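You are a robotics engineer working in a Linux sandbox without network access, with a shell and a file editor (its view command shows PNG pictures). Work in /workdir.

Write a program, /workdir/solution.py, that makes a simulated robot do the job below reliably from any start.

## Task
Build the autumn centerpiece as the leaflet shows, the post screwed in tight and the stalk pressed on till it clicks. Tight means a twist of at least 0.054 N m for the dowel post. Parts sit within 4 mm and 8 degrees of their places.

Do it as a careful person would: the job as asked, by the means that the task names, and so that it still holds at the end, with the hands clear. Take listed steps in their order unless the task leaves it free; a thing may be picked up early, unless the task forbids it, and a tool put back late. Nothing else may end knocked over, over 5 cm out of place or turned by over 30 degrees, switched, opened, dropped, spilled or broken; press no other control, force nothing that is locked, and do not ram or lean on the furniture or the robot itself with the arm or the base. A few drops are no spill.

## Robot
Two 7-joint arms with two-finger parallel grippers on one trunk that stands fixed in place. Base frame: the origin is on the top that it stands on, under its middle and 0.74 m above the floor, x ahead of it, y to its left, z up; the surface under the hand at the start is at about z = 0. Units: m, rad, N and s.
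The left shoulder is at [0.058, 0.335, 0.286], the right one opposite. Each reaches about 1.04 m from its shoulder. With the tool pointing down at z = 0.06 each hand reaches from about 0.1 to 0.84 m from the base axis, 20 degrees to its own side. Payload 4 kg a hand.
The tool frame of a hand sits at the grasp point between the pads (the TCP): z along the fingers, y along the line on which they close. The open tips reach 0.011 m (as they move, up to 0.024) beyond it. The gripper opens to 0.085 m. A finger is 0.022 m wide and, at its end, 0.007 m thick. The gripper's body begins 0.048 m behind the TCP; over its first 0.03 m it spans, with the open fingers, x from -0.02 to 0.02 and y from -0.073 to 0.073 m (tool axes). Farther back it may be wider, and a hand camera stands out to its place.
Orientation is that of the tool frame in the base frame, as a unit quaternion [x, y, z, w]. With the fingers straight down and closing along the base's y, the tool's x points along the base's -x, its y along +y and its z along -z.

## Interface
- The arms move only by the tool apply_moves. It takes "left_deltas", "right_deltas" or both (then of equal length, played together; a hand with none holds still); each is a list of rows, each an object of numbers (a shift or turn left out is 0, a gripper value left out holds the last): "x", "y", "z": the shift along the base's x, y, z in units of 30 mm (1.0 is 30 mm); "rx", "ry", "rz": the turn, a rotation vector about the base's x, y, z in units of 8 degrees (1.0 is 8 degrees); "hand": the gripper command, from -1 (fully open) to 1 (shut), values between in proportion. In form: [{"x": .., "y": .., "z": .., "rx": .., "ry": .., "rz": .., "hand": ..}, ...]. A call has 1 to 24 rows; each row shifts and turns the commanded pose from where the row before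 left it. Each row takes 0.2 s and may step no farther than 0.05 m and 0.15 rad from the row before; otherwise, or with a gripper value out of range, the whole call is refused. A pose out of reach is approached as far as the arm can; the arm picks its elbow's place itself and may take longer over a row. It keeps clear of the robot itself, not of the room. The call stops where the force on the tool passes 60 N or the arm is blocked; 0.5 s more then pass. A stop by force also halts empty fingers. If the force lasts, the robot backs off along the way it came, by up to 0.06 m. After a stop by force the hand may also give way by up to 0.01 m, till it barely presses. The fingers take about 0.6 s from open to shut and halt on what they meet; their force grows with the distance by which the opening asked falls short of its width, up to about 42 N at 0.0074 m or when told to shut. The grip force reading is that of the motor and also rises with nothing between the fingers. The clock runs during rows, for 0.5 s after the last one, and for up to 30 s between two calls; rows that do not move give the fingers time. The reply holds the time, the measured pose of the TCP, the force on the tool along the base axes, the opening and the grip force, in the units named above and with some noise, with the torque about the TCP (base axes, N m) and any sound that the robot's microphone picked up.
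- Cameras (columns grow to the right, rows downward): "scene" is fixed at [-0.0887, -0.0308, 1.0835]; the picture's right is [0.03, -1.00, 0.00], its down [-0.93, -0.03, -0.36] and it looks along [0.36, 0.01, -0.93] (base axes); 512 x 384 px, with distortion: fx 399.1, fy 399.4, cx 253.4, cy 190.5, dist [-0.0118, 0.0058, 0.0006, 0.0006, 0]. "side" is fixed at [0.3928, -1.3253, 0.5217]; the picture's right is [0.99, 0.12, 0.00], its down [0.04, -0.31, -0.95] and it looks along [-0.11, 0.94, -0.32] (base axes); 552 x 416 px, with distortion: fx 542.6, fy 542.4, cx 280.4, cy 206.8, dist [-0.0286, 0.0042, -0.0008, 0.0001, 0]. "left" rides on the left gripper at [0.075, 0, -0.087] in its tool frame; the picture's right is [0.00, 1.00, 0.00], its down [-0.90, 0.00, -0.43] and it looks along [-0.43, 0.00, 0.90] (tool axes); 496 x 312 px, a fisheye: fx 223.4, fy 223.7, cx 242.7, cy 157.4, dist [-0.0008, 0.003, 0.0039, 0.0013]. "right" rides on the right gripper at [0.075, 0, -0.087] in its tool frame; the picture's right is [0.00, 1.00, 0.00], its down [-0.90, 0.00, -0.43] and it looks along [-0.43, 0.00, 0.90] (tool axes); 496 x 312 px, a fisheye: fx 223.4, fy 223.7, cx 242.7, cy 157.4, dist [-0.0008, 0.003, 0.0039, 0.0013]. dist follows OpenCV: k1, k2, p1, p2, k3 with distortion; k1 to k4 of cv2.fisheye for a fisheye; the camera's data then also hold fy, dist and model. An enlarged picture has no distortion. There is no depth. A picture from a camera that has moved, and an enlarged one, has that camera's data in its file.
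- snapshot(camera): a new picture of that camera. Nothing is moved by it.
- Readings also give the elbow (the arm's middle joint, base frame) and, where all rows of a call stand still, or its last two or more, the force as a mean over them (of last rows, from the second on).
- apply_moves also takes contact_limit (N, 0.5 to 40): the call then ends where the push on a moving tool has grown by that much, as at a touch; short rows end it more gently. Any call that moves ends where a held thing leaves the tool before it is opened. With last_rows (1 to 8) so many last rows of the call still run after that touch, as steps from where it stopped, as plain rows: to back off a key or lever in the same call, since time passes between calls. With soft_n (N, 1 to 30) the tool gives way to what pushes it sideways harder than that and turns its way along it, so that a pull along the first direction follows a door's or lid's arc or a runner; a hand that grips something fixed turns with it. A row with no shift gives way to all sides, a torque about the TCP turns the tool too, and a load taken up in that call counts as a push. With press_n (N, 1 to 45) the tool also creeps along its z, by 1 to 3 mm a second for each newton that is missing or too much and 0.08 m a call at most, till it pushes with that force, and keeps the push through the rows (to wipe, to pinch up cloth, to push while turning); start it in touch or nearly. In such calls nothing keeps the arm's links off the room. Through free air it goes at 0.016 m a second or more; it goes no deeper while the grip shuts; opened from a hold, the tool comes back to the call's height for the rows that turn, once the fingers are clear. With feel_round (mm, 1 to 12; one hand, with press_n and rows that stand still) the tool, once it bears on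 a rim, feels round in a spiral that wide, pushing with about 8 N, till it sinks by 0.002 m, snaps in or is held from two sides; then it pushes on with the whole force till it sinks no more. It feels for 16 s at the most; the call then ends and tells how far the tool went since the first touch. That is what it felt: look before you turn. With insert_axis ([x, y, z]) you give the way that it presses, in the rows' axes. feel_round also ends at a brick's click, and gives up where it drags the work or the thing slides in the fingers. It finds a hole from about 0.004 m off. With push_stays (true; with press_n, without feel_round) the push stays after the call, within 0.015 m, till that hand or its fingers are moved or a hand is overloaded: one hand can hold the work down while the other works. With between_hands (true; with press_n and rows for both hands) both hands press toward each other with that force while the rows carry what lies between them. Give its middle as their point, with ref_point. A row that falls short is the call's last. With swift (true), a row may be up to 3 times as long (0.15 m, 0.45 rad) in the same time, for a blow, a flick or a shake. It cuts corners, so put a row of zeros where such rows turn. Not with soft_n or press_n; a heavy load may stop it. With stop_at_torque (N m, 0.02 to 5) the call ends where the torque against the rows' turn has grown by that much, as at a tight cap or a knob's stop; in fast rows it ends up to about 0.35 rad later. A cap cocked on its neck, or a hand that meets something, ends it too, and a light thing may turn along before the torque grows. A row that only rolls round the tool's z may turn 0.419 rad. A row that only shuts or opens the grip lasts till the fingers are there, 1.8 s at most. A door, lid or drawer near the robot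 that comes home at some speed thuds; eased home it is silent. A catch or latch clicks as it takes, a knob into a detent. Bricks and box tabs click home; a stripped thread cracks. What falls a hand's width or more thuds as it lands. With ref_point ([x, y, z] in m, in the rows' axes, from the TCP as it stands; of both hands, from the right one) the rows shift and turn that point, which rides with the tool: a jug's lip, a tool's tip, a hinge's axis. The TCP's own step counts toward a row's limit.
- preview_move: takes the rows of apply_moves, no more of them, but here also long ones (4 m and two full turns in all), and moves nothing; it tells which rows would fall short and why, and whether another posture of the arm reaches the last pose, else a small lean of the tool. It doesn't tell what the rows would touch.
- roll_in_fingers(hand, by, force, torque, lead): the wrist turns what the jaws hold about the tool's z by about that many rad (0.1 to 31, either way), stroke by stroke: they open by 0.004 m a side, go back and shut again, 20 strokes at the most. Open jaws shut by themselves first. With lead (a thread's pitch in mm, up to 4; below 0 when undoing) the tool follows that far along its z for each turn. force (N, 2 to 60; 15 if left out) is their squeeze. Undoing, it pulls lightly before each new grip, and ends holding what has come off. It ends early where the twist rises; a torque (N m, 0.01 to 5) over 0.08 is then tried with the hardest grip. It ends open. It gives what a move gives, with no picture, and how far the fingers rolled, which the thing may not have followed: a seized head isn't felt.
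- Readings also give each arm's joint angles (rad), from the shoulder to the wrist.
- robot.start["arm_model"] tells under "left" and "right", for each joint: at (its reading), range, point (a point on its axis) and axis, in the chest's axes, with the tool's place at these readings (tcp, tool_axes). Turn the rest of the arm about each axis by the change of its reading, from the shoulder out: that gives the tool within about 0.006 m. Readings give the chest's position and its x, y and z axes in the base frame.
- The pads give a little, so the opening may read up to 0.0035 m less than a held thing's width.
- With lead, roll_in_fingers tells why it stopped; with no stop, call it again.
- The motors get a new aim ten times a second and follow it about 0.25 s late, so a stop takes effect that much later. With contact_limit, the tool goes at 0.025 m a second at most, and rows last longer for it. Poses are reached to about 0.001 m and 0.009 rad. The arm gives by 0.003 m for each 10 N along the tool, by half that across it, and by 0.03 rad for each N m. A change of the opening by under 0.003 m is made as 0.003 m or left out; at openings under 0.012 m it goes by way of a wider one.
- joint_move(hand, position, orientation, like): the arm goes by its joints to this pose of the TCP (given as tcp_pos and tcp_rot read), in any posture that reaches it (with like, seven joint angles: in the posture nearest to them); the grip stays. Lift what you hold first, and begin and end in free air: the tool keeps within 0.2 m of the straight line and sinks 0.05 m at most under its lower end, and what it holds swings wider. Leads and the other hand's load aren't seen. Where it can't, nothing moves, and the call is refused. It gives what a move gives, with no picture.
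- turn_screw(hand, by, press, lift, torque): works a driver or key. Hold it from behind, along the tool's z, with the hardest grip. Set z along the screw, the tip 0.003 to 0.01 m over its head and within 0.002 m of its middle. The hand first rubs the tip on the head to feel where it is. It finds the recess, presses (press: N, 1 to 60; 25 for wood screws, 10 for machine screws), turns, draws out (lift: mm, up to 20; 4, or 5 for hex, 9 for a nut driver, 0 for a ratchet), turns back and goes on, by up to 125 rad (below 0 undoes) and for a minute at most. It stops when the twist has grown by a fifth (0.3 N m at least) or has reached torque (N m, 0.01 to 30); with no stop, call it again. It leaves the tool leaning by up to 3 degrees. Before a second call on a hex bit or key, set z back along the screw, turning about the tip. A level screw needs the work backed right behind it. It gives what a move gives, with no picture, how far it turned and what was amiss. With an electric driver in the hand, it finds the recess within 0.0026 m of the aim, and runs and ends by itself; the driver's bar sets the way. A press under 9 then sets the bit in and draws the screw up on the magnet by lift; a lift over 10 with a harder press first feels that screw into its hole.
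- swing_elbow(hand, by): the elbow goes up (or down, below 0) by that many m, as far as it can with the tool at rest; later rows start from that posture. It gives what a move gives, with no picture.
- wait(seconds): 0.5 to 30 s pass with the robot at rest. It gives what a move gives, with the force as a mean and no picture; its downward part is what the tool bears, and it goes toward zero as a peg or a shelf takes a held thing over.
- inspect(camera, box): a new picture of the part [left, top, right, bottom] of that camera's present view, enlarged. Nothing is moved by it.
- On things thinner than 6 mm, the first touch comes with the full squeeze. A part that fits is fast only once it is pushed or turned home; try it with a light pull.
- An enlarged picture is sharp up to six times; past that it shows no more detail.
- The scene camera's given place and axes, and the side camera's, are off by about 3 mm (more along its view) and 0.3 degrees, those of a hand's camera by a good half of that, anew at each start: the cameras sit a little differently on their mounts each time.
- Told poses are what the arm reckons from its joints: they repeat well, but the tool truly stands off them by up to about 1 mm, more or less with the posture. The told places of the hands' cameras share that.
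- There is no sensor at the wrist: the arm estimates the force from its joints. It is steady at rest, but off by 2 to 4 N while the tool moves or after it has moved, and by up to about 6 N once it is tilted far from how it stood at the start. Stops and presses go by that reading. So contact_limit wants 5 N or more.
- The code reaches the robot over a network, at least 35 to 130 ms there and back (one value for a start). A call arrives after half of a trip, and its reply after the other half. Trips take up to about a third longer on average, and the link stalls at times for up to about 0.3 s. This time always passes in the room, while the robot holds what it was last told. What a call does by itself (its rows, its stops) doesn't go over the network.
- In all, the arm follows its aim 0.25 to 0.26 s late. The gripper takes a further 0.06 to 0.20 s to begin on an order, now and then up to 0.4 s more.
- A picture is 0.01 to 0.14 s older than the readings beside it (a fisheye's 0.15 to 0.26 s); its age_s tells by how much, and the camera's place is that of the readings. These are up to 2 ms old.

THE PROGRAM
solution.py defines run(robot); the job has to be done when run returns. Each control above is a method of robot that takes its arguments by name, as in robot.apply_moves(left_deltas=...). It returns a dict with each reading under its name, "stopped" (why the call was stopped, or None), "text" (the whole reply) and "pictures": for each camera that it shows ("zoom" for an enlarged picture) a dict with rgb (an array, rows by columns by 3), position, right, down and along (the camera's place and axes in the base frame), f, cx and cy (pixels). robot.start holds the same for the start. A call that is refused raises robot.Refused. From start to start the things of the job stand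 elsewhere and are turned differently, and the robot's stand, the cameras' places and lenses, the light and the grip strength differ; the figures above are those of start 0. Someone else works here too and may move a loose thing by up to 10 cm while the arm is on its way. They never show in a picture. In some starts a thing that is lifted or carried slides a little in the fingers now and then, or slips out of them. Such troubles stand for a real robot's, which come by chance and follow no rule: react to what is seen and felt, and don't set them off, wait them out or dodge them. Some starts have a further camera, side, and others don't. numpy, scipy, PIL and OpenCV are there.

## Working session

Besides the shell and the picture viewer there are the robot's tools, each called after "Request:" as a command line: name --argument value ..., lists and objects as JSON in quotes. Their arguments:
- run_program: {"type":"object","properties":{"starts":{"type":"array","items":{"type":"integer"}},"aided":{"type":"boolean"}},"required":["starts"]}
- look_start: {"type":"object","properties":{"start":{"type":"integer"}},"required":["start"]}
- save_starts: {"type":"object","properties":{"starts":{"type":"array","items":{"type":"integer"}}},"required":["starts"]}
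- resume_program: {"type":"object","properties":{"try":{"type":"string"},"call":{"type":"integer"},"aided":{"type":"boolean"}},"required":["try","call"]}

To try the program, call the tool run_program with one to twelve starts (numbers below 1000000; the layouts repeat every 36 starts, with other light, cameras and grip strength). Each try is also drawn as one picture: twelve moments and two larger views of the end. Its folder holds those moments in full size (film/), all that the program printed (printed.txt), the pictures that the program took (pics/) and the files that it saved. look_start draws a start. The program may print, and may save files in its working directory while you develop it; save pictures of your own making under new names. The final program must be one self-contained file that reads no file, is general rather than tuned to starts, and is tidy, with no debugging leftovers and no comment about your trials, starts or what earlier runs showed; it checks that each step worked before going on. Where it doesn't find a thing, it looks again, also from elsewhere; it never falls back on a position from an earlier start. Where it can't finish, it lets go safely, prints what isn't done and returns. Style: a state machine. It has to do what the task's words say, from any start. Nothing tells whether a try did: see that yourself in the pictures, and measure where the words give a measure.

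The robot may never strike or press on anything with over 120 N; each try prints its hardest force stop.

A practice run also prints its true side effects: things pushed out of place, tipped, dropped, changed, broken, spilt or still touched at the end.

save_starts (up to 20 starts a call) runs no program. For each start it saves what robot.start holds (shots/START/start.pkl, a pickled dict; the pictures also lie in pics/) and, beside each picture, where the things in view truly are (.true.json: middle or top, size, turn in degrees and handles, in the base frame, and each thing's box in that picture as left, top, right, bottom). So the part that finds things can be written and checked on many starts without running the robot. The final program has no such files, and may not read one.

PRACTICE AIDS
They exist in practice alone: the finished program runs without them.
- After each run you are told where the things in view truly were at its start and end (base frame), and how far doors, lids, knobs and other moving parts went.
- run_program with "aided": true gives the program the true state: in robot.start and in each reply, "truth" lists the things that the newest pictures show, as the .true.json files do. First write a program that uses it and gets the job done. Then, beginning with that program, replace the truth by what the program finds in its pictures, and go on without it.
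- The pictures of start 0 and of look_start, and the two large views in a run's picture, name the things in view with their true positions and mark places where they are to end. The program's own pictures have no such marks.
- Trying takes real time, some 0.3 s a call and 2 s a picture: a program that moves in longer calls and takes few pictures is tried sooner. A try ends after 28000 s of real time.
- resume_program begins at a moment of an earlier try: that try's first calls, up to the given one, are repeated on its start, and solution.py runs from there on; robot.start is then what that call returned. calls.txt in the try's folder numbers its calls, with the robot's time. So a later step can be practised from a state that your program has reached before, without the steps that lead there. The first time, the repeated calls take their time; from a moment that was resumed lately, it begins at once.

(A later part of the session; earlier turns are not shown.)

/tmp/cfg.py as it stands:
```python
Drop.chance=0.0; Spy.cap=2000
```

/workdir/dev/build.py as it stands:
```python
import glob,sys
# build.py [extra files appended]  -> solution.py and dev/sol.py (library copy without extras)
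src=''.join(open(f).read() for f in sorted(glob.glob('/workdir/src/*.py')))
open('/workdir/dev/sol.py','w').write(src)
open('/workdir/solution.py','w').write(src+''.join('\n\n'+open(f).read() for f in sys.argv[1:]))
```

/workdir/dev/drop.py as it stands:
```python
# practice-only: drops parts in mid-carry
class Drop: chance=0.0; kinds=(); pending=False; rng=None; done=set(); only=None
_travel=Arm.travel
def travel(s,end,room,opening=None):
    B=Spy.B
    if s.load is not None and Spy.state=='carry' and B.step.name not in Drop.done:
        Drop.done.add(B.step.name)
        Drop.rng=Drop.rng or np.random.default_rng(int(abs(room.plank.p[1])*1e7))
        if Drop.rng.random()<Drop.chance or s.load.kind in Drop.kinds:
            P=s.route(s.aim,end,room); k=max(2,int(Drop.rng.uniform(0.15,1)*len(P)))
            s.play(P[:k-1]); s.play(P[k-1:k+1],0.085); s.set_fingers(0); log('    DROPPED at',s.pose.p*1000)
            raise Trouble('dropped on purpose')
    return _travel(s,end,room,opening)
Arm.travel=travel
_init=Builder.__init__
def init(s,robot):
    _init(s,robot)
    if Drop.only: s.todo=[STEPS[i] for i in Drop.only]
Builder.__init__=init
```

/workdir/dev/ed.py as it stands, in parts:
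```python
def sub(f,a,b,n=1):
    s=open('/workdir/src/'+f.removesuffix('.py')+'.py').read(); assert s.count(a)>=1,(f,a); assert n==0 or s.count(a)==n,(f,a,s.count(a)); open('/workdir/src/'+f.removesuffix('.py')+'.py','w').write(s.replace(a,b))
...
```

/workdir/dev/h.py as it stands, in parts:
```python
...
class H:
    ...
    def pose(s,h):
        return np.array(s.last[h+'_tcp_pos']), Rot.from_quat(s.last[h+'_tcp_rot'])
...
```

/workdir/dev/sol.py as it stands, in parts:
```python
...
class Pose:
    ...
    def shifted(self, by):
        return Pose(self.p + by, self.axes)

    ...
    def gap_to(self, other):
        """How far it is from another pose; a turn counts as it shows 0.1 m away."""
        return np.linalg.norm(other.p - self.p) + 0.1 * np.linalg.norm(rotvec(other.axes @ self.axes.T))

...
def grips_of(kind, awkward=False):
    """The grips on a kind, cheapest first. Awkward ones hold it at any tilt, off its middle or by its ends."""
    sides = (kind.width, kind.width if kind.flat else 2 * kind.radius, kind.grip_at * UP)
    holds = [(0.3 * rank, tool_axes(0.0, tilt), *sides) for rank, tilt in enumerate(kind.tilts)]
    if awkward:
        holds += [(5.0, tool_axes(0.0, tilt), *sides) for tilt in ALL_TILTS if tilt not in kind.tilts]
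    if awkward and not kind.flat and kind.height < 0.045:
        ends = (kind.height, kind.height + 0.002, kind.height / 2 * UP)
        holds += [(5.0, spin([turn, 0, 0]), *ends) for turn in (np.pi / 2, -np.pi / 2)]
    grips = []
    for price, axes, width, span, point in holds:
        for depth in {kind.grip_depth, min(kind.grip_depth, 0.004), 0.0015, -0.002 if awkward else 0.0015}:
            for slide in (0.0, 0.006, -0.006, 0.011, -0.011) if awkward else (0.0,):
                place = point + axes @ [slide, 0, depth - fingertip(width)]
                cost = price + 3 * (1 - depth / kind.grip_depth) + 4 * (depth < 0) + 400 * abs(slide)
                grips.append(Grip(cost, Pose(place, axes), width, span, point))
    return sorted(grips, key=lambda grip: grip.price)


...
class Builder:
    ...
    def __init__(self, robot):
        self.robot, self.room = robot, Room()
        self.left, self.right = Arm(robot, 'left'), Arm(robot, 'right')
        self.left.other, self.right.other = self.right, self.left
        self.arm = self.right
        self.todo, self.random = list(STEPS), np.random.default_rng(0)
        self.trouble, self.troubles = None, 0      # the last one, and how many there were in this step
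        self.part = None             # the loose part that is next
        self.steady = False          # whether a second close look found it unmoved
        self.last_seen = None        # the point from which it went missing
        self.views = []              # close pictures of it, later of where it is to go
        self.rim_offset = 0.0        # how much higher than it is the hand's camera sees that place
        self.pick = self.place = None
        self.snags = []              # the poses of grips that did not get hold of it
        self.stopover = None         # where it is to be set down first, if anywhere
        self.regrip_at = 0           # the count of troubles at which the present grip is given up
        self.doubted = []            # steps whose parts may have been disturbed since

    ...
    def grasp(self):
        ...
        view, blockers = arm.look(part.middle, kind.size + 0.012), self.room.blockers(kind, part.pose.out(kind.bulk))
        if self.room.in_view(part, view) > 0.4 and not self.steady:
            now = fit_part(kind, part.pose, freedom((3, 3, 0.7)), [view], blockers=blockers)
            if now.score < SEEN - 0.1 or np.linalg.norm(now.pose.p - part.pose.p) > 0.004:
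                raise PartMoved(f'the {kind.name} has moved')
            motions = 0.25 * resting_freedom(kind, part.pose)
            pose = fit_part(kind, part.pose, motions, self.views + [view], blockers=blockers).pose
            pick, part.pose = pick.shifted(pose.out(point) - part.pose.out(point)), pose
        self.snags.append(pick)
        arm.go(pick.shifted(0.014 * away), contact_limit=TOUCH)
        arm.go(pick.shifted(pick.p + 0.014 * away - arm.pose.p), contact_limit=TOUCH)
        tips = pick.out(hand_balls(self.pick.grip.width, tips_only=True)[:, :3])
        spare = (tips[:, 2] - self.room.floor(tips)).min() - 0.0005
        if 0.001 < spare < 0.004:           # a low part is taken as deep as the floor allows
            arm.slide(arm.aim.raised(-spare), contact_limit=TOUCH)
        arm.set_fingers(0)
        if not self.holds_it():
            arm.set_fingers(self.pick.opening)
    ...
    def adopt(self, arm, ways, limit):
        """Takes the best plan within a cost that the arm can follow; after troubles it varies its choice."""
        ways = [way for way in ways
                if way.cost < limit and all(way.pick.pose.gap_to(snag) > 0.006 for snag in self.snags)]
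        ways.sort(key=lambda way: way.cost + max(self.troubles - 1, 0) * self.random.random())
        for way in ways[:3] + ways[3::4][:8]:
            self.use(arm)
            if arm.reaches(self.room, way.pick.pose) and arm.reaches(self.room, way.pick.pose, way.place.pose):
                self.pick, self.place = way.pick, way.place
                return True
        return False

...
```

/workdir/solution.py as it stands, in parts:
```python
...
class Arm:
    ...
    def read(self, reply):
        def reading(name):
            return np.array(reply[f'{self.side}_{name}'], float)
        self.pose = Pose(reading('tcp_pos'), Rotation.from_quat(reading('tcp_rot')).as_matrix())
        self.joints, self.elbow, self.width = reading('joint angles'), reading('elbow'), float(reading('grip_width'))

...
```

```bash
cd /workdir/dev && python3 - <<'E'
from ed import *
sub('f_plan', """        for depth in {kind.grip_depth, min(kind.grip_depth, 0.004), 0.0015, -0.002 if awkward else 0.0015}:
""", """        for depth in {kind.grip_depth, 0.004, 0.0015, -0.002 if awkward and not kind.flat else 0.0015}:
""")
sub('g_job', "        self.snags = []              # the poses of grips that did not get hold of it\n",
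 "        self.snags = []              # the poses, from its foot, of grips that did not get hold of it\n")
sub('g_job', "        self.snags.append(pick)\n", "        self.snags.append(pick.shifted(-part.pose.p))\n")
sub('g_job', """        ways = [way for way in ways
                if way.cost < limit and all(way.pick.pose.gap_to(snag) > 0.006 for snag in self.snags)]
""", """        snags = [snag.shifted(self.part.pose.p) for snag in self.snags]
        ways = [way for way in ways if way.cost < limit and all(way.pick.pose.gap_to(snag) > 0.006 for snag in snags)]
""")
E
cd /workdir; grep -n "grip=(" src/b_kit.py; grep -n "2.5, 4)" src/b_kit.py; awk 'length>120' src/*.py; cat src/d1_room.py
```

```text
70:def make_kind(name, colours, profile, rims=(), outline=None, grip=(0, 0, 0), tilts=(), enters=0, rests=(0, 90), peg=0):
82:                     grip=(2 * radius, height / 2, 8), tilts=tilts, rests=(0, 28, 75))
96:    return make_kind(f'{colour} dahlia', colour, profile, grip=(41, 50, 8), tilts=ANY_TILT, enters=16,
110:                 grip=(10, 124, 14), tilts=(0,), enters=10, peg=10)
116:                  grip=(15, 20, 8), tilts=(-75, -60, -90, -45, -30, 30, 45, 60, 75, 90, 10, -105), enters=11,
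121:                 grip=(42.5, 32, 8), tilts=(30, 20, 40, 46, 55, 65, 10, 0) + ANY_TILT[6:], enters=17,
125:                   grip=(34, 24, 8), tilts=ANY_TILT, enters=10, rests=(0, 90, 180))
128:                   grip=(21, 78, 10), tilts=ANY_TILT, enters=18)
90:                     np.vstack([edge, -edge]), (width, 2.5, 4), (-24, -22, 34, 38, 44), rests=(0,))


# ---------------------------------------------------------------- room for the hand

def fingertip(width):
    """How far the fingertips reach beyond the TCP at an opening."""
    return (24.3 - 57.15 * (1 - np.cos(np.arcsin((width / MM / 2 - 5) / 57.15)))) * MM


def bar(start, end, radius):
    """Balls (x, y, z, radius) along a line."""
    count = int(np.linalg.norm(np.subtract(end, start)) / max(radius, 7)) + 2
    return np.c_[np.linspace(start, end, count), np.full(count, radius)]


@lru_cache(64)
def hand_balls(width, tips_only=False):
    """The gripper with its camera and wrist as balls in the tool frame."""
    y, z = width / MM / 2, fingertip(width) / MM
    knuckle = (55 + 0.18 * y, -63 - 0.56 * y)
    half = [bar((-11, y, z), (11, y, z), 0), bar((-11, y + 7, z), (11, y + 7, z), 0)]
    if tips_only:
        return np.vstack(half + [tip * [1, -1, 1, 1] for tip in half]) * MM
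    for x in (-11, 0, 11):
        half += [bar((x, y, z), (x, y, z - 38), 0), bar((x, y + 12.5, z - 6), (x, y + 12.5, z - 40), 0),
                 bar((x * 0.64, y + 7, z - 43), (x * 0.64, y + 25, z - 50), 7),
                 bar((x * 0.64, y + 25, z - 50), (x * 0.64, *knuckle), 7),
                 bar((x * 1.23, y + 7, z - 43), (x * 1.23, 12.7, -77), 6)]
    half += [bar((0, *knuckle), (0, 30, -90), 12)]
    across = [(0, -60, 8, 12), (0, -78, 22, 20), (-10, -98, 14, 20), (10, -98, 14, 20),   # palm
              (-48, -88, 12, 5), (-37, -88, 12, 5), (-48, -101, 12, 5), (-48, -114, 12, 5),
              (68, -95, 18, 4), (77, -91, 18, 4), (85, -88, 18, 4), (90, -96, 18, 4),     # camera
              (94, -104, 18, 4), (72, -106, 18, 6), (60, -113, 12, 4), (49, -118, 12, 4), (40, -124, 12, 4),
              (47, -152, 36, 10), (67, -152, 36, 10)]
    half += [bar((x, 0, z), (x, reach, z), radius) for x, z, reach, radius in across]
    rim = [(32 * np.cos(a), 32 * np.sin(a), -108, 6) for a in np.linspace(0, np.pi, 13)]
    half = np.vstack(half + [rim])
    wrist = bar((0, 0, -140), (0, 0, -310), 42)
    return np.vstack([half, half[half[:, 1] > 0] * [1, -1, 1, 1], wrist]) * MM


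def part_balls(part):
    """A part as balls, in the frame that its pose is given in."""
    kind = part.kind
    if kind.flat:
        reach = kind.radius - kind.width / 4
        local = [(x, y, kind.height / 2, 0.006) for x in np.linspace(-reach, reach, 5)
                 for y in (-kind.width / 2, kind.width / 2)]
    else:
        heights = np.linspace(0, kind.height, 8)
        local = [(0, 0, z, kind.radius_at(z)) for z in heights]
    local = np.array(local)
    return np.c_[part.pose.out(local[:, :3]), local[:, 3]]


def prism(middle, top, radius=0.0, half=(0.0, 0.0), yaw=0.0):
    """An upright obstacle: a rectangle grown by a radius, solid from its top down."""
    return [middle[0], middle[1], yaw, half[0], half[1], radius, top]


def part_prisms(part):
    kind, pose = part.kind, part.pose
    lean = np.hypot(*pose.axis[:2])
    if kind.flat:
        along = pose.axes[:, 0]
        return [prism(pose.p, part.middle[2] + kind.height / 2 + lean * kind.radius, kind.width / 2,
                      (kind.radius - kind.width / 2, 0), np.arctan2(along[1], along[0]))]
    if lean < 0.1:
        z, r, _ = kind.profile.T
        z = z if pose.axis[2] > 0 else kind.height - z
        foot = part.middle[2] - kind.height / 2
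        return [prism(part.middle, foot + z[r >= share * kind.radius].max() + gap, share * kind.radius)
                for share, gap in ((1.0, 0.004), (0.7, 0.002), (0.3, 0.0))]
    edges = np.linspace(0, kind.height, 5)
    prisms = []
    for low, high in zip(edges, edges[1:]):
        radius = kind.radius_at(np.linspace(low, high, 9)).max()
        middle, flat = pose.out([0, 0, (low + high) / 2]), radius * abs(pose.axis[2])
        top = middle[2] + radius * lean + (high - low) / 2 * abs(pose.axis[2])
        prisms.append(prism(middle, top, flat, ((high - low) / 2 * lean, radius - flat),
                            np.arctan2(pose.axis[1], pose.axis[0])))
    return prisms


def placed_balls(balls, places, axes):
    """Balls of the tool frame at many poses: (pose, ball, 3) and their radii."""
    return places[:, None] + np.einsum('nij,kj->nki', axes, balls[:, :3]), balls[:, 3]


def beside(points, obstacle):
    """Level distance of points from a prism's side."""
    x, y, yaw, half_x, half_y, radius, _ = obstacle
    dx, dy = points[..., 0] - x, points[..., 1] - y
    along = abs(dx * np.cos(yaw) + dy * np.sin(yaw)) - half_x
    across = abs(dy * np.cos(yaw) - dx * np.sin(yaw)) - half_y
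    inside = np.minimum(np.maximum(along, across), 0)
    return np.hypot(np.maximum(along, 0), np.maximum(across, 0)) + inside - radius


def clearances(points, radii, prisms):
    """(pose, prism): the gap between the balls of each pose and each prism."""
    gaps = np.full((len(points), len(prisms)), 0.05)
    lowest = (points[..., 2] - radii).min(0)
    for i, obstacle in enumerate(prisms):
        low = lowest < obstacle[-1] + 0.03
        if low.any():
            side, above = beside(points[:, low], obstacle), points[:, low, 2] - obstacle[-1]
            gap = np.hypot(np.maximum(side, 0), np.maximum(above, 0)) + np.minimum(np.maximum(side, above), 0)
            gaps[:, i] = np.minimum((gap - radii[low]).min(1), 0.05)
    return gaps


# What the trays carry, from their middles.
TRAY_BLOCKS = {
    'left': [(95, 0, POST_BLOCK), (95, 72, CANDLE_BLOCK), (-3, 72, PEG_BLOCK), (-95, 72, PEG_BLOCK),
             (-5, -39, RISER)],
    'right': [(95, -50, CANDLE_BLOCK), (92, 45, PEG_BLOCK), (-98, 0, PEG_BLOCK), (-98, -75, PEG_BLOCK),
              (-3, 59, RISER)]}
LEAFLET_SLOPE = 1.8
SHEET = (Pose([0, 0, 0], spin([0, -np.arctan(LEAFLET_SLOPE), 0]) @ spin(-np.pi / 2 * UP))
         @ Pose([0, LEAFLET.width / 2, 0]))


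@dataclass
class Room:
    """What the hands have to keep clear of."""
    trays: dict = field(default_factory=dict)     # side: pose of its middle
    plank: Pose = None
    leaflet: Pose = None                          # of the middle of its front edge
    loose: list = field(default_factory=list)
    built: list = field(default_factory=list)
    mirages: list = field(default_factory=list)   # sightings that a closer look did not bear out

    @property
    def shelf_y(self):
        """Of the edge of the shelf on the left wall."""
        return self.trays['left'].p[1] + 0.31

    def parking(self, arm):
        """Where an idle hand waits: out on its own side, high above the table."""
        return Pose([0.33, self.trays[arm.side].p[1] + 0.15 * arm.sign, 0.27], tool_axes(arm.sign * 90 * DEG))

    def boards(self):
        return [Part(TRAY, tray) for tray in self.trays.values()] + [Part(PLANK, self.plank)] * (self.plank is not None)

    def blocks(self):
        return [Part(kind, tray @ Pose([x * MM, y * MM, TRAY.height]))
                for side, tray in self.trays.items() for x, y, kind in TRAY_BLOCKS[side]]

    def furniture(self):
        prisms = [prism((0, 0), 0, 5.0), prism((0, 0), 0.09, 0.055), prism((0.04, 0), 0.11, 0, (0.04, 0.033)),
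                  prism((0.059, 0.335), 0.28, 0.05), prism((0.059, -0.335), 0.28, 0.05)]
        for part in self.boards() + self.blocks():
            half = part.kind.outline.max(0)
            corner = half[1] - part.kind.outline[0, 1]
            top = part.pose.p[2] + part.kind.height
            prisms.append(prism(part.pose.p, top, corner, half - corner, yaw_of(part.pose.axes)))
        if 'left' in self.trays:
            x, y, _ = self.trays['left'].p
            prisms.append(prism((x + 0.095, y + 0.27), 0.115, 0.02, (0.165, 0.105)))      # basket
            prisms.append(prism((x + 0.48, 0), 1.0, 0, (0.1, 2.0)))                        # wall
        if self.leaflet is not None:
            steps = np.array([0, 4, 9, 17, 27, 40, 55, 73, 93, 116, 145]) * MM
            prisms += [prism(self.leaflet.out([0.1 + front, 0, 0]), 0.003 + LEAFLET_SLOPE * back, 0,
                             (0.1, LEAFLET.radius + 0.002), yaw_of(self.leaflet.axes))
                       for front, back in zip(steps, steps[1:])]
        return prisms

    def obstacles(self, without=None):
        prisms = self.furniture()
        for part in self.loose + self.built:
            if part is not without:
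                prisms += part_prisms(part)
        return np.array(prisms)

    def floor(self, points):
        """The height of the table, tray, riser or plank at one point or many."""
        heights = [part.kind.height * (abs(part.pose.into(points)[..., :2]) < part.kind.outline.max(0)).all(-1)
                   for part in self.boards()]
        heights += [riser.p[2] * (np.linalg.norm((points - riser.p)[..., :2], axis=-1) < 0.015)
                    for riser in self.risers()]
        return np.max(heights, axis=0)

    def gap_under(self, part):
        """How far a part floats over the floor, or sinks into it. The boards' edges aren't known exactly."""
        points = part.pose.out(part.kind.skin)
        floors = np.array([self.floor(points + nudge) for nudge in 0.004 * heading(np.arange(4) * np.pi / 2)])
        return max((points[:, 2] - floors.max(0)).min(), (floors.min(0) - points[:, 2]).max(), 0.0)

    def risers(self):
        """The poses in which a leaf lies on a tray's riser."""
        return [block.pose @ Pose(RISER.height * UP, spin(np.pi / 2 * UP))
                for block in self.blocks() if block.kind is RISER]

    def sockets(self, kind):
        """The poses in which a long part stands in a tray's block, or the post loose in the plank."""
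        block_kind = {POST: POST_BLOCK, CANDLE: CANDLE_BLOCK}.get(kind)
        poses = [block.pose for block in self.blocks() if block.kind is block_kind]
        return poses + [self.plank @ Pose(np.r_[HOLES['post'][:2], 24] * MM)] * (kind is POST)

    def hidden(self, eye, point):
        """Whether tall furniture stands between the eye and a point, or over it."""
        line = np.linspace(point, eye, 40)
        return any(((beside(line, obstacle) < 0) & (line[:, 2] < obstacle[-1])).any()
                   for obstacle in self.furniture() if obstacle[-1] > PLANK.height + 0.002)

    def blockers(self, kind, point):
        """What may hide a part of a kind at a point; a loose part at the very point is taken for the same thing."""
        loose = [part for part in self.loose if np.linalg.norm(part.pose.out(part.kind.bulk) - point) > 0.022]
        return [part for part in self.blocks() + [Part(PLANK, self.plank)] + self.built + loose
                if part.kind is not kind and np.linalg.norm(part.middle - point) < part.kind.size + kind.size + 0.06]

    def in_view(self, part, picture):
        """The share of a part that a picture should show."""
        eye, body = picture.camera.p, part.pose.out(part.kind.body)
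        shown = picture.shows(body)
        for other in self.blockers(part.kind, part.pose.out(part.kind.bulk)):
            shown &= ~other.covers(eye, body)
        return shown.mean() * (not self.hidden(eye, part.middle))

    def move_plank(self, pose):
        """The plank has shifted, and with it what is built on it."""
        pose = Pose([*pose.p[:2], 0], spin(yaw_of(pose.axes) * UP))
        for part in self.built:
            part.pose = pose @ self.plank.inverse() @ part.pose
        self.plank = pose

    def rise(self, balls, places, axes, margin):
        """For each pose, how far the balls must rise (or may sink, below 0) to pass over everything by a margin."""
        points, radii = placed_balls(balls, places, axes)
        rise = np.full(len(points), -1.0)
        for obstacle in self.obstacles():
            if obstacle[-1] < 0.27:
                near = beside(points, obstacle) < radii + margin
                rise = np.maximum(rise, np.where(near, obstacle[-1] + margin + radii - points[..., 2], -1).max(1))
        return rise
```

```bash
cd /workdir && cat src/d2_find.py src/c0_colours.py
```

```text
# ---------------------------------------------------------------- finding things

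SEEN = 0.85             # the least score of a fit that counts as a sighting
SOCKET_CREDIT = 0.15    # for a long part that stands in its block
TRAY_WOOD = (0.47, -0.01, 5.2)      # its warmth, tint and lightness
GRID = 0.004
TABLE_X, TABLE_Y = np.arange(0.0, 0.6, GRID), np.arange(-0.7, 0.62, GRID)


def pad_edges(hand, opening):
    """The edges of the two finger pads that the hand's camera sees."""
    y, z = opening / MM / 2, fingertip(opening) / MM
    lines = [((11, 1.6, -33), (11, 1.6, -5)), ((11, 6.8, -33), (11, 6.8, -5)), ((-11, 0.15, -35), (-11, 0.15, -5)),
             ((11, 2.5, -1.7), (11, 6, -1.7)), ((11, 2.5, -36.1), (11, 6, -36.1)), ((-7, 0, 0), (7, 0, 0))]
    pieces = []
    for line in lines:
        for side in (1, -1):
            start, end = hand.out((np.array(line) + [0, y, z]) * [1, side, 1] * MM)
            pieces.append(make_edges(np.linspace(start, end, 12), unit(end - start), hand.axes[:, 0], 0.0001, False))
    return joined(pieces)


def find_board(kind, pictures, yaws, where=True):
    """A rough pose of a plank or tray: where its outline has its colour inside and not outside."""
    xs, ys = np.meshgrid(TABLE_X, TABLE_Y, indexing='ij')
    chance = colour_at(np.dstack([xs, ys, np.full_like(xs, kind.height)]), kind.colours, pictures)
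    chance = np.nan_to_num(chance - 0.4).astype(np.float32)
    span = GRID * np.arange(-52, 53)
    offsets = np.dstack(np.meshgrid(span, span, indexing='ij'))
    best = (-np.inf, None)
    for yaw in yaws:
        side = beside(offsets, prism((0, 0), 0, 0, kind.outline.max(0), yaw))
        template = np.where(side < -0.025, 0.3, np.where(side < 0, 1.0, -1.0 * (side < 0.025)))
        match = np.where(where, cv2.filter2D(chance, -1, template, borderType=cv2.BORDER_CONSTANT), -np.inf)
        if match.max() > best[0]:
            best = (match.max(), Pose([xs.flat[match.argmax()], ys.flat[match.argmax()], 0], spin(yaw * UP)))
    return best[1]


def find_tray(side, pictures):
    rough = find_board(TRAY, pictures, [0.0], TABLE_Y > 0 if side == 'left' else TABLE_Y < 0)
    return fit_part(TRAY, rough, freedom((5, 5, 0), (0, 0, 1.2)), pictures)


def colour_cast(tray, pictures):
    """By how much a tray's wood looks other than it should in the pictures of one camera."""
    spread = np.random.default_rng(0).uniform([-0.13, -0.1, TRAY.height], [0.13, 0.1, TRAY.height], (400, 3))
    points, looks = tray.out(spread), []
    for picture in pictures:
        shown = sample(picture.looks() + picture.cast, picture.project(points)[None] / 2)[0]
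        looks += list(shown[picture.shows(points)])
    return np.r_[np.median(looks, 0)[:3] - TRAY_WOOD, 0] * [0.6, 1, 0.7, 0] if looks else 0.0


def find_plank(pictures):
    """Both ways round are tried; the holes tell them apart."""
    rough = find_board(PLANK, pictures, np.arange(0, 180, 4) * DEG)
    rough = fit_part(PLANK, rough, freedom((5, 5, 0), (0, 0, 2)), pictures).pose
    fits = [fit_part(PLANK, rough @ Pose([0, 0, 0], spin(yaw * UP)), freedom((1, 1, 0), (0, 0, 0.3)), pictures)
            for yaw in (0.0, np.pi)]
    return max(fits, key=lambda found: found.support)


def find_leaflet(room, pictures):
    """The leaflet leans back from behind the trays."""
    x = np.mean([tray.p[0] for tray in room.trays.values()]) + 0.16
    zs, ys = np.meshgrid(np.arange(0.01, 0.16, GRID), TABLE_Y, indexing='ij')
    chance = np.nan_to_num(colour_at(np.dstack([x + zs / LEAFLET_SLOPE, ys, zs]), LEAFLET.colours, pictures) - 0.25)
    y = TABLE_Y[ndimage.uniform_filter1d(chance.sum(0), int(2 * LEAFLET.radius / GRID), mode='constant').argmax()]
    rough = Pose([x, y, 0])
    found = fit_part(LEAFLET, rough @ SHEET, freedom((10, 8, 0), (0, 0, 2)), pictures, rough.p)
    return found.pose @ SHEET.inverse() if found.support > 0.6 else rough


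@dataclass
class Spot:
    """A patch of a kind's colour and size in a picture."""
    strength: float
    picture: Picture
    pixel: np.ndarray

    def at(self, room, height):
        """The point that it shows, so high over the table or whatever lies there."""
        floor = room.floor(self.picture.at_height(self.pixel, height + TRAY.height / 2))
        return self.picture.at_height(self.pixel, height + floor)

    def shows(self, part):
        eye = self.picture.camera.p
        return part.covers(eye, self.picture.at_height(self.pixel[None], 0.0))[0]


def patches(kind, picture):
    """A small map that peaks on patches of the kind's colour and size, its scale to the picture, and that size."""
    zoom = 400 / picture.scale(picture.focus)
    chance = cv2.resize(picture.colour(kind.colours), None, fx=zoom, fy=zoom, interpolation=cv2.INTER_AREA)
    blur = 400 * np.sqrt(kind.body.var(0).sum() / 3) * 1.4
    return cv2.GaussianBlur(chance, (0, 0), blur) - cv2.GaussianBlur(chance, (0, 0), 2 * blur), zoom, blur


def spots(kind, pictures, room):
    """Where the kind may be, the likeliest place first."""
    found = []
    for picture in pictures if kind.colours else ():
        patch, zoom, blur = patches(kind, picture)
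        for row, column in np.argwhere((patch > 0.08) & (patch == ndimage.maximum_filter(patch, 7))):
            pixel = (np.array([column, row]) + 0.5) / zoom - 0.5
            inset = min(*pixel, *(picture.size - pixel)) * zoom / (2.5 * blur)
            found.append(Spot(patch[row, column] * min(inset, 1), picture, pixel))
    kept = []
    for spot in sorted(found, key=lambda spot: -spot.strength):
        point = spot.at(room, kind.bulk[2])
        on_table = -0.06 < point[0] < 0.66 and abs(point[1]) < 0.75
        printed = kind.bulk[2] < 0.025 and spot.shows(Part(LEAFLET, room.leaflet @ SHEET))
        if on_table and not printed and spot.picture.shows(point) and not room.hidden(spot.picture.camera.p, point):
            if all(np.linalg.norm(point - other.at(room, kind.bulk[2])) > 0.025 for other in kept):
                kept.append(spot)
    return kept


def resting_freedom(kind, pose, shift=3.5):
    """The motions that a fit may make from a guess of how a part rests."""
    turn = (2, 2, 12) if kind.flat else (3, 3, 0) if abs(pose.axis[2]) > 0.99 else (16, 10, 0)
    return np.c_[freedom((shift, shift, shift)), freedom(turn=turn, axes=pose.axes)]


def resting_poses(kind, spot, room, raised):
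    """The ways in which the kind may rest at a spot; at a known height it may also lean on something."""
    for lean in kind.rests if raised is None or kind.flat else kind.rests + (40 * DEG, 145 * DEG):
        for yaw in range(0, 180, 30) if kind.flat else [0] if np.sin(lean) < 0.1 else range(0, 360, 45):
            axes = spin(yaw * DEG * UP) @ spin([0, lean, 0])
            rested = spot.at(room, kind.depth_under(lean))
            bulk = rested if raised is None or 0 < rested[2] - raised[2] < 0.015 else raised
            yield Pose(bulk - axes @ kind.bulk, axes)


def lookalikes(kind, pose):
    """Poses that show nearly the same flanks: end for end, and farther along the part's length."""
    return [moved(pose, pose.out(kind.bulk), np.r_[share * kind.height * pose.axis, turn * pose.axes[:, 0]])
            for turn in (0, np.pi) for share in np.linspace(-0.18, 0.18, 7)]


def triangulated(kind, spot, pictures):
    """The point on the line of sight to a spot where the other pictures show a like spot."""
    line = spot.picture.at_height(spot.pixel, np.arange(0.0, 0.17, 0.001)[:, None])
    shown = 0
    for picture in pictures:
        patch, zoom, _ = patches(kind, picture)
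        shown += sample(patch, (picture.project(line)[None] + 0.5) * zoom - 0.5)[0] * picture.shows(line)
    return line[shown.argmax()]


def best_views(kind, point, pictures):
    """The pictures that show most of the kind's colour round a point."""
    fills = np.array([fill_of(Part(kind, Pose(point - kind.bulk)), [picture]) for picture in pictures])
    return [pictures[i] for i in np.argsort(-fills)[:3] if fills[i] >= 0.6 * fills.max()]


def likelihood(found):
    """Parts mostly stand quite upright, and seldom on their heads."""
    return found.score + 0.1 * found.pose.axis[2] + 0.04 * (abs(found.pose.axis[2]) > np.cos(1.5 * DEG))


def fit_resting(kind, pose, motions, pictures, room, effort=1.0):
    """A fit that counts for less where nothing would bear the part, or where it would reach under the table."""
    found = fit_part(kind, pose, motions, pictures, blockers=room.blockers(kind, pose.out(kind.bulk)), effort=effort)
    found.support -= np.interp(room.gap_under(Part(kind, found.pose)), (0.003, 0.008), (0, 0.15))
    found.support -= np.interp(-found.pose.out(kind.skin)[:, 2].min(), (0.008, 0.02), (0, 0.4))
    if kind is POST:
        found.fill = 0.45 * fill_of(Part(replace(POST, colours=('pale', 'cream')), found.pose), pictures)
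    return found


def best_fit(kind, guesses, pictures, room, shift=3.5):
    """Tries the guesses roughly, and the best of them well."""
    rough = [fit_resting(kind, pose, resting_freedom(kind, pose, shift), pictures, room, 0.4) for pose in guesses]
    poses = [found.pose for found in sorted(rough, key=likelihood)[-3:]]
    fits = [fit_resting(kind, pose, 0.6 * resting_freedom(kind, pose), pictures, room) for pose in poses]
    for pose in [pose for pose in poses if abs(pose.axis[2]) > 0.97][-1:]:
        axes = leaning(pose.axis * np.sign(pose.axis[2])).T @ pose.axes
        level = Pose(pose.out(kind.bulk) - axes @ kind.bulk, axes)
        fits.append(fit_resting(kind, level, freedom((2, 2, 2), (0.5, 0.5, 4 * kind.flat)), pictures, room))
    return max(fits, key=likelihood)


def fit_at(kind, spot, pictures, room, stereo):
    """The pose that best explains a spot."""
    raised = triangulated(kind, spot, pictures) if stereo else None
    views = pictures if stereo else best_views(kind, spot.at(room, kind.bulk[2]), pictures)
    return best_fit(kind, resting_poses(kind, spot, room, raised), views, room)


def fit_in_socket(kind, socket, pictures, room):
    views = [picture for picture in pictures if picture.shows(socket.out(kind.bulk))]
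    motions = freedom((2.5, 2.5, 1), (1.2, 1.2, 0))
    found = fit_part(kind, socket, motions, views, socket.p, room.blockers(kind, socket.p))
    found.support += SOCKET_CREDIT
    return found


def light_bars(picture, room, count):
    """Where a picture shows a light bar of the post's size on the table: the pixels of its ends, likeliest first."""
    grid = 0.002
    xs, ys = np.meshgrid(*(np.arange(-0.3, 0.3, grid) + middle for middle in picture.focus[:2]), indexing='ij')
    points = np.dstack([xs, ys, np.full_like(xs, 0.018)])
    light = cv2.GaussianBlur(picture.tones[..., 2], (0, 0), 0.4 * grid * picture.scale(picture.focus))
    light, shown = sample(light, picture.project(points)), picture.shows(points)
    yaws, span, matches = np.arange(0, 180, 3) * DEG, grid * np.arange(-48, 49), []
    for yaw in yaws:
        along = abs(np.add.outer(span * np.cos(yaw), span * np.sin(yaw)))
        across = np.add.outer(-span * np.sin(yaw), span * np.cos(yaw))
        aside = 0.0055 / grid * np.array([-np.sin(yaw), np.cos(yaw)])
        flanks = [ndimage.shift(light, step * aside, order=1, mode='nearest') for step in (1, -1, 1.4, -1.4)]
        ridge = np.clip(light - np.maximum(np.minimum(*flanks[::2]), np.minimum(*flanks[1::2])), -0.1, 0.25) * shown
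        template = np.maximum(1 - abs(across) / grid, 0) * np.where(along < 0.06, 1, -1.0 * (0.075 < along))
        matches.append(cv2.filter2D(ridge, -1, template.astype(np.float32), borderType=cv2.BORDER_CONSTANT))
    match, bars = np.max(matches, 0), []
    peaks = np.argwhere((match > 4) & (match == ndimage.maximum_filter(match, 21)))
    for row, column in sorted(peaks, key=lambda peak: -match[tuple(peak)]):
        middle, along = points[row, column], heading(yaws[np.argmax([one[row, column] for one in matches])])
        if len(bars) < count and not room.hidden(picture.camera.p, middle):
            bars.append(picture.project(middle + np.outer([-0.064, 0.064], along)))
    return bars


def lying_poses(ends, picture, room):
    """The lowest pose, either way round, in which the post shows with its ends at these pixels."""
    heights = np.arange(POST.radius, 0.08, 0.002)[:, None]
    first, second = (picture.at_height(end, heights) for end in ends)
    lines = np.linspace(first[:, None], second[None], 25)
    clear = (lines[..., 2] - room.floor(lines) > POST.radius - 0.0021).all(0)
    line = lines.reshape(25, -1, 3)[:, np.where(clear, lines[12, ..., 2], np.inf).argmin()]
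    return [Pose(line[12] - way * POST.bulk[2], leaning(way)) for way in unit([line[0] - line[-1], line[-1] - line[0]])]


def sightings(kind, pictures, room, count, stereo=False):
    """Fits for the likeliest places of a kind in the pictures, best first."""
    fits = [fit_in_socket(kind, socket, pictures, room) for socket in room.sockets(kind)
            if any(picture.shows(socket.out(kind.bulk)) for picture in pictures)]
    if kind is POST and all(found.score < SEEN for found in fits):
        fits += [best_fit(POST, [guess], pictures if stereo else [picture], room, 5) for picture in pictures
                 for ends in light_bars(picture, room, count) for guess in lying_poses(ends, picture, room)]
    places = [spot for spot in spots(kind, pictures, room) if not any(spot.shows(part) for part in room.built)]
    fits += [fit_at(kind, spot, pictures, room, stereo) for spot in places[:count]]
    return sorted((found for found in fits if found.score > SEEN), key=lambda found: -found.score)


def shows_vein(leaf_part, picture):
    """Whether a leaf lies face up: then a dark line runs along its middle."""
    along, across = leaf_part.kind.radius * np.r_[-0.7:-0.2:20j, 0.2:0.7:20j], np.linspace(-3, 3, 25) * MM
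    points = np.dstack(np.broadcast_arrays(along, across[:, None], leaf_part.kind.height))
    light = sample(picture.tones[..., 2], picture.project(leaf_part.pose.out(points)))
    return np.median((light[:-10] + light[10:]) / 2 - light[5:-5], axis=1).max() > 0.05


def pinch(kind, view):
    """The point round which a part turns in the fingers."""
    return view.tool.out([0, 0, fingertip(view.opening) - kind.grip_depth])


def fit_held(kind, guess, view, room, level, upright, turn, effort=1.5):
    """A fit of a part in the fingers, which may have slid by so many millimetres and turned by so many degrees."""
    motions = np.c_[freedom((level, 0.5, upright), axes=spin(yaw_of(view.tool.axes) * UP)),
                    freedom(turn=(turn, turn, turn * kind.flat), axes=guess.axes)]
    blockers = [part for part in room.loose + room.built if part.kind is not kind and part.kind is not POST
                and part.middle[2] + part.kind.size > guess.out(kind.bulk)[2]
                and np.linalg.norm(part.middle - view.camera.p) < part.kind.size + 0.12]
    return fit_part(kind, guess, motions, [view], pinch(kind, view), blockers, effort)


def find_held(kind, guess, view, room, anew):
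    """The farther a held part seems to have moved, the better it has to show. A new load may lie any way round."""
    fits = [(fit_held(kind, guess.raised(rise), view, room, *sizes), handicap) for rise, *sizes, handicap in (
        (0, 0.8, 0.8, 1.5, 0), (-0.003, 0.8, 1.5, 1.5, 0.06), (0, 3, 3, 6, 0.1), (0, 8, 8, 15, 0.18))]
    for angle in (-12, -8, -4, 4, 8, 12) if kind in DAHLIAS else ():
        swung = moved(guess, pinch(kind, view), np.r_[0, 0, 0, angle * DEG * view.tool.axes[:, 1]])
        fits.append((fit_held(kind, swung, view, room, 0.6, 0.6, 1.5), 0.05))
    if anew:
        turns = [view.tool.axes @ [aside, about, 0] * DEG for about in range(-150, 210, 30) for aside in (-20, 20)]
        guesses = [moved(guess, guess.out(kind.bulk), np.r_[0, 0, 0, turn]) for turn in turns]
        rough = [fit_held(kind, pose, view, room, 4, 4, 12, 0.4) for pose in guesses]
        fits.append((fit_held(kind, max(rough, key=lambda found: found.score).pose, view, room, 2, 2, 5), 0.18))
    return max(fits, key=lambda pair: pair[0].score - pair[1])[0]


def overlap(part, other, within=0.022):
    return np.linalg.norm(part.pose.out(part.kind.bulk) - other.pose.out(other.kind.bulk)) < within


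def news(kind, pictures, room, count):
    """The sightings of a kind at places where nothing is known to lie that explains the pictures as well."""
    alike = [other for other in room.loose + room.mirages if other.kind is kind]
    for found in sightings(kind, pictures, room, count):
        part = Part(kind, found.pose)
        if not any(overlap(part, other) for other in room.built + alike):
            rivals = [other for other in room.loose if overlap(part, other)]
            if all(best_fit(rival.kind, [rival.pose], pictures, room).score < found.score - 0.1 for rival in rivals):
                yield found.score, part


def take_stock(wanted, pictures, room):
    """Adds the wanted kinds that the pictures show to the room's loose parts, explaining as many places as it can."""
    fits = [pair for kind in dict.fromkeys(wanted) for pair in news(kind, pictures, room, wanted.count(kind) + 2)]
    places = []
    for score, part in sorted(fits, key=lambda pair: -pair[0]):
        place = next((place for place in places if any(overlap(part, other) for _, other in place.values())), None)
        if place is None:
            places.append({part.kind: (score, part)})
        else:
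            place.setdefault(part.kind, (score, part))
    worth = np.reshape([[place[kind][0] - 0.7 if kind in place else 0 for place in places] for kind in wanted],
                       (len(wanted), len(places)))
    for row, column in zip(*linear_sum_assignment(worth, maximize=True)):
        if worth[row, column] > 0:
            part = places[column][wanted[row]][1]
            room.mirages += [other for other in room.loose if overlap(part, other)]
            room.loose = [other for other in room.loose if not overlap(part, other)] + [part]


# ---------------------------------------------------------------- colours

# Swatches: the colour, its log weight, and the middle and spread of warmth, tint, lightness and roughness.
SWATCHES = [
    ('other',   5.3, ( 0.50,  0.03, 5.32, -4.22), (0.13, 0.039, 0.14, 0.31)),
    ('other',   6.4, (-0.08, -0.01, 4.12, -3.58), (0.14, 0.072, 0.33, 0.57)),
    ('other',   9.0, ( 0.64,  0.03, 5.21, -3.31), (0.06, 0.027, 0.17, 0.61)),
    ('other',   8.2, (-0.19, -0.04, 4.71, -3.43), (0.05, 0.014, 0.20, 0.55)),
    ('other',   9.6, (-0.19, -0.03, 4.63, -4.06), (0.07, 0.018, 0.17, 0.22)),
    ('other',   8.3, ( 0.65,  0.06, 4.88, -3.75), (0.09, 0.027, 0.24, 0.45)),
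    ('other',  11.6, ( 0.66,  0.04, 5.14, -4.30), (0.07, 0.021, 0.18, 0.27)),
    ('other',   4.0, ( 0.64,  0.08, 4.77, -3.12), (0.20, 0.072, 0.43, 0.60)),
    ('other',  11.0, (-0.20, -0.04, 4.85, -4.27), (0.05, 0.014, 0.15, 0.16)),
    ('paper',   5.4, ( 0.18,  0.02, 4.90, -3.29), (0.07, 0.028, 0.31, 0.70)),
    ('paper',   8.7, ( 0.16,  0.01, 5.40, -4.30), (0.04, 0.011, 0.15, 0.18)),
    ('pale',    8.9, ( 0.43, -0.04, 5.37, -4.24), (0.06, 0.026, 0.13, 0.24)),
    ('pale',    4.1, ( 0.64, -0.04, 4.92, -2.68), (0.16, 0.044, 0.52, 0.60)),
    ('pale',    8.9, ( 0.57, -0.01, 5.02, -3.85), (0.07, 0.024, 0.23, 0.75)),
    ('walnut',  6.1, ( 0.35,  0.12, 4.74, -4.03), (0.09, 0.018, 0.22, 0.29)),
    ('walnut',  5.4, ( 0.42,  0.12, 4.33, -3.28), (0.19, 0.027, 0.37, 0.73)),
    ('green',   3.1, ( 0.59, -0.46, 3.64, -2.25), (0.15, 0.175, 0.39, 0.55)),
    ('green',   6.3, ( 0.34, -0.41, 4.78, -3.28), (0.10, 0.120, 0.19, 0.76)),
    ('coral',   4.8, ( 0.80,  0.54, 4.82, -3.20), (0.18, 0.091, 0.39, 0.75)),
    ('orange',  7.1, ( 1.56, -0.08, 4.90, -3.36), (0.15, 0.065, 0.19, 0.74)),
    ('orange',  7.3, ( 0.89,  0.07, 5.35, -3.37), (0.13, 0.049, 0.14, 0.77)),
    ('orange',  2.2, ( 0.97,  0.39, 4.58, -2.75), (0.29, 0.171, 0.35, 0.67)),
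    ('lilac',   6.7, (-0.06,  0.41, 4.90, -2.90), (0.08, 0.061, 0.30, 0.68)),
    ('lilac',   4.8, ( 0.18,  0.38, 4.13, -2.67), (0.13, 0.111, 0.25, 0.59)),
    ('cream',   5.7, ( 0.42, -0.03, 4.82, -2.84), (0.14, 0.032, 0.33, 0.55)),
    ('cream',   6.2, ( 0.26, -0.02, 5.41, -2.87), (0.05, 0.015, 0.21, 0.70)),
    ('olive',   6.3, ( 0.54, -0.10, 3.87, -2.51), (0.12, 0.040, 0.28, 0.67)),
    ('olive',   0.7, ( 0.60, -0.01, 3.44, -1.92), (0.13, 0.113, 0.60, 0.51)),
    ('olive',   9.2, ( 0.41, -0.07, 4.51, -3.04), (0.10, 0.026, 0.18, 0.56)),
    ('scales',  6.4, ( 0.41,  0.08, 4.07, -1.68), (0.08, 0.022, 0.32, 0.46)),
    ('scales',  2.9, ( 0.47,  0.11, 3.68, -1.02), (0.16, 0.076, 0.35, 0.49)),
    ('brass',   1.8, ( 1.83, -0.53, 4.65, -2.87), (0.11, 0.081, 0.07, 0.36)),
    ('brass',   4.1, ( 1.37, -0.25, 4.59, -2.52), (0.14, 0.064, 0.24, 0.64)),
    ('brass',   1.2, ( 0.62, -0.17, 5.26, -2.57), (0.25, 0.126, 0.49, 0.62)),
    ('brass',   0.0, ( 1.21,  0.29, 3.64, -1.96), (0.28, 0.144, 0.39, 0.65)),
    ('red',     4.8, ( 0.69,  0.73, 4.07, -2.30), (0.07, 0.062, 0.28, 0.52)),
    ('red',     4.5, ( 0.82,  0.78, 4.50, -2.60), (0.15, 0.060, 0.35, 0.60)),
    ('red',     1.6, ( 0.60,  0.44, 4.20, -1.75), (0.22, 0.225, 0.43, 0.47)),
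    ('yellow',  1.1, ( 0.80, -0.04, 3.81, -1.65), (0.17, 0.163, 0.71, 0.43)),
    ('yellow',  3.9, ( 1.17, -0.35, 4.35, -2.01), (0.12, 0.071, 0.27, 0.62)),
    ('pink',    4.2, ( 0.40,  0.84, 4.24, -1.96), (0.12, 0.236, 0.36, 0.59)),
]


def colour_shares(looks):
    """For each colour, a map of the chance that a pixel has it."""
    names, weights, middles, spreads = (np.array(column) for column in zip(*SWATCHES))
    terms = np.hstack([middles, np.full_like(middles, -0.5)]) / np.tile(spreads, 2) ** 2
    fits = terms.astype(np.float32) @ np.dstack([looks, looks ** 2]).reshape(-1, 8).T
    fits += (weights - 0.5 * ((middles / spreads) ** 2).sum(1))[:, None].astype(np.float32)
    fits = np.exp(np.maximum(fits - fits.max(0), -30))
    fits /= fits.sum(0)
    return {name: fits[names == name].sum(0).reshape(looks.shape[:2]) for name in set(names)}
```

```bash
cd /workdir && echo "Drop.chance=0.1; Spy.cap=4500" > /tmp/cfg.py && python3 dev/build.py dev/spy.py dev/drop.py /tmp/cfg.py && python3 -c "import ast;ast.parse(open('solution.py').read())" && wc -l solution.py
```

```text
2512 solution.py
```

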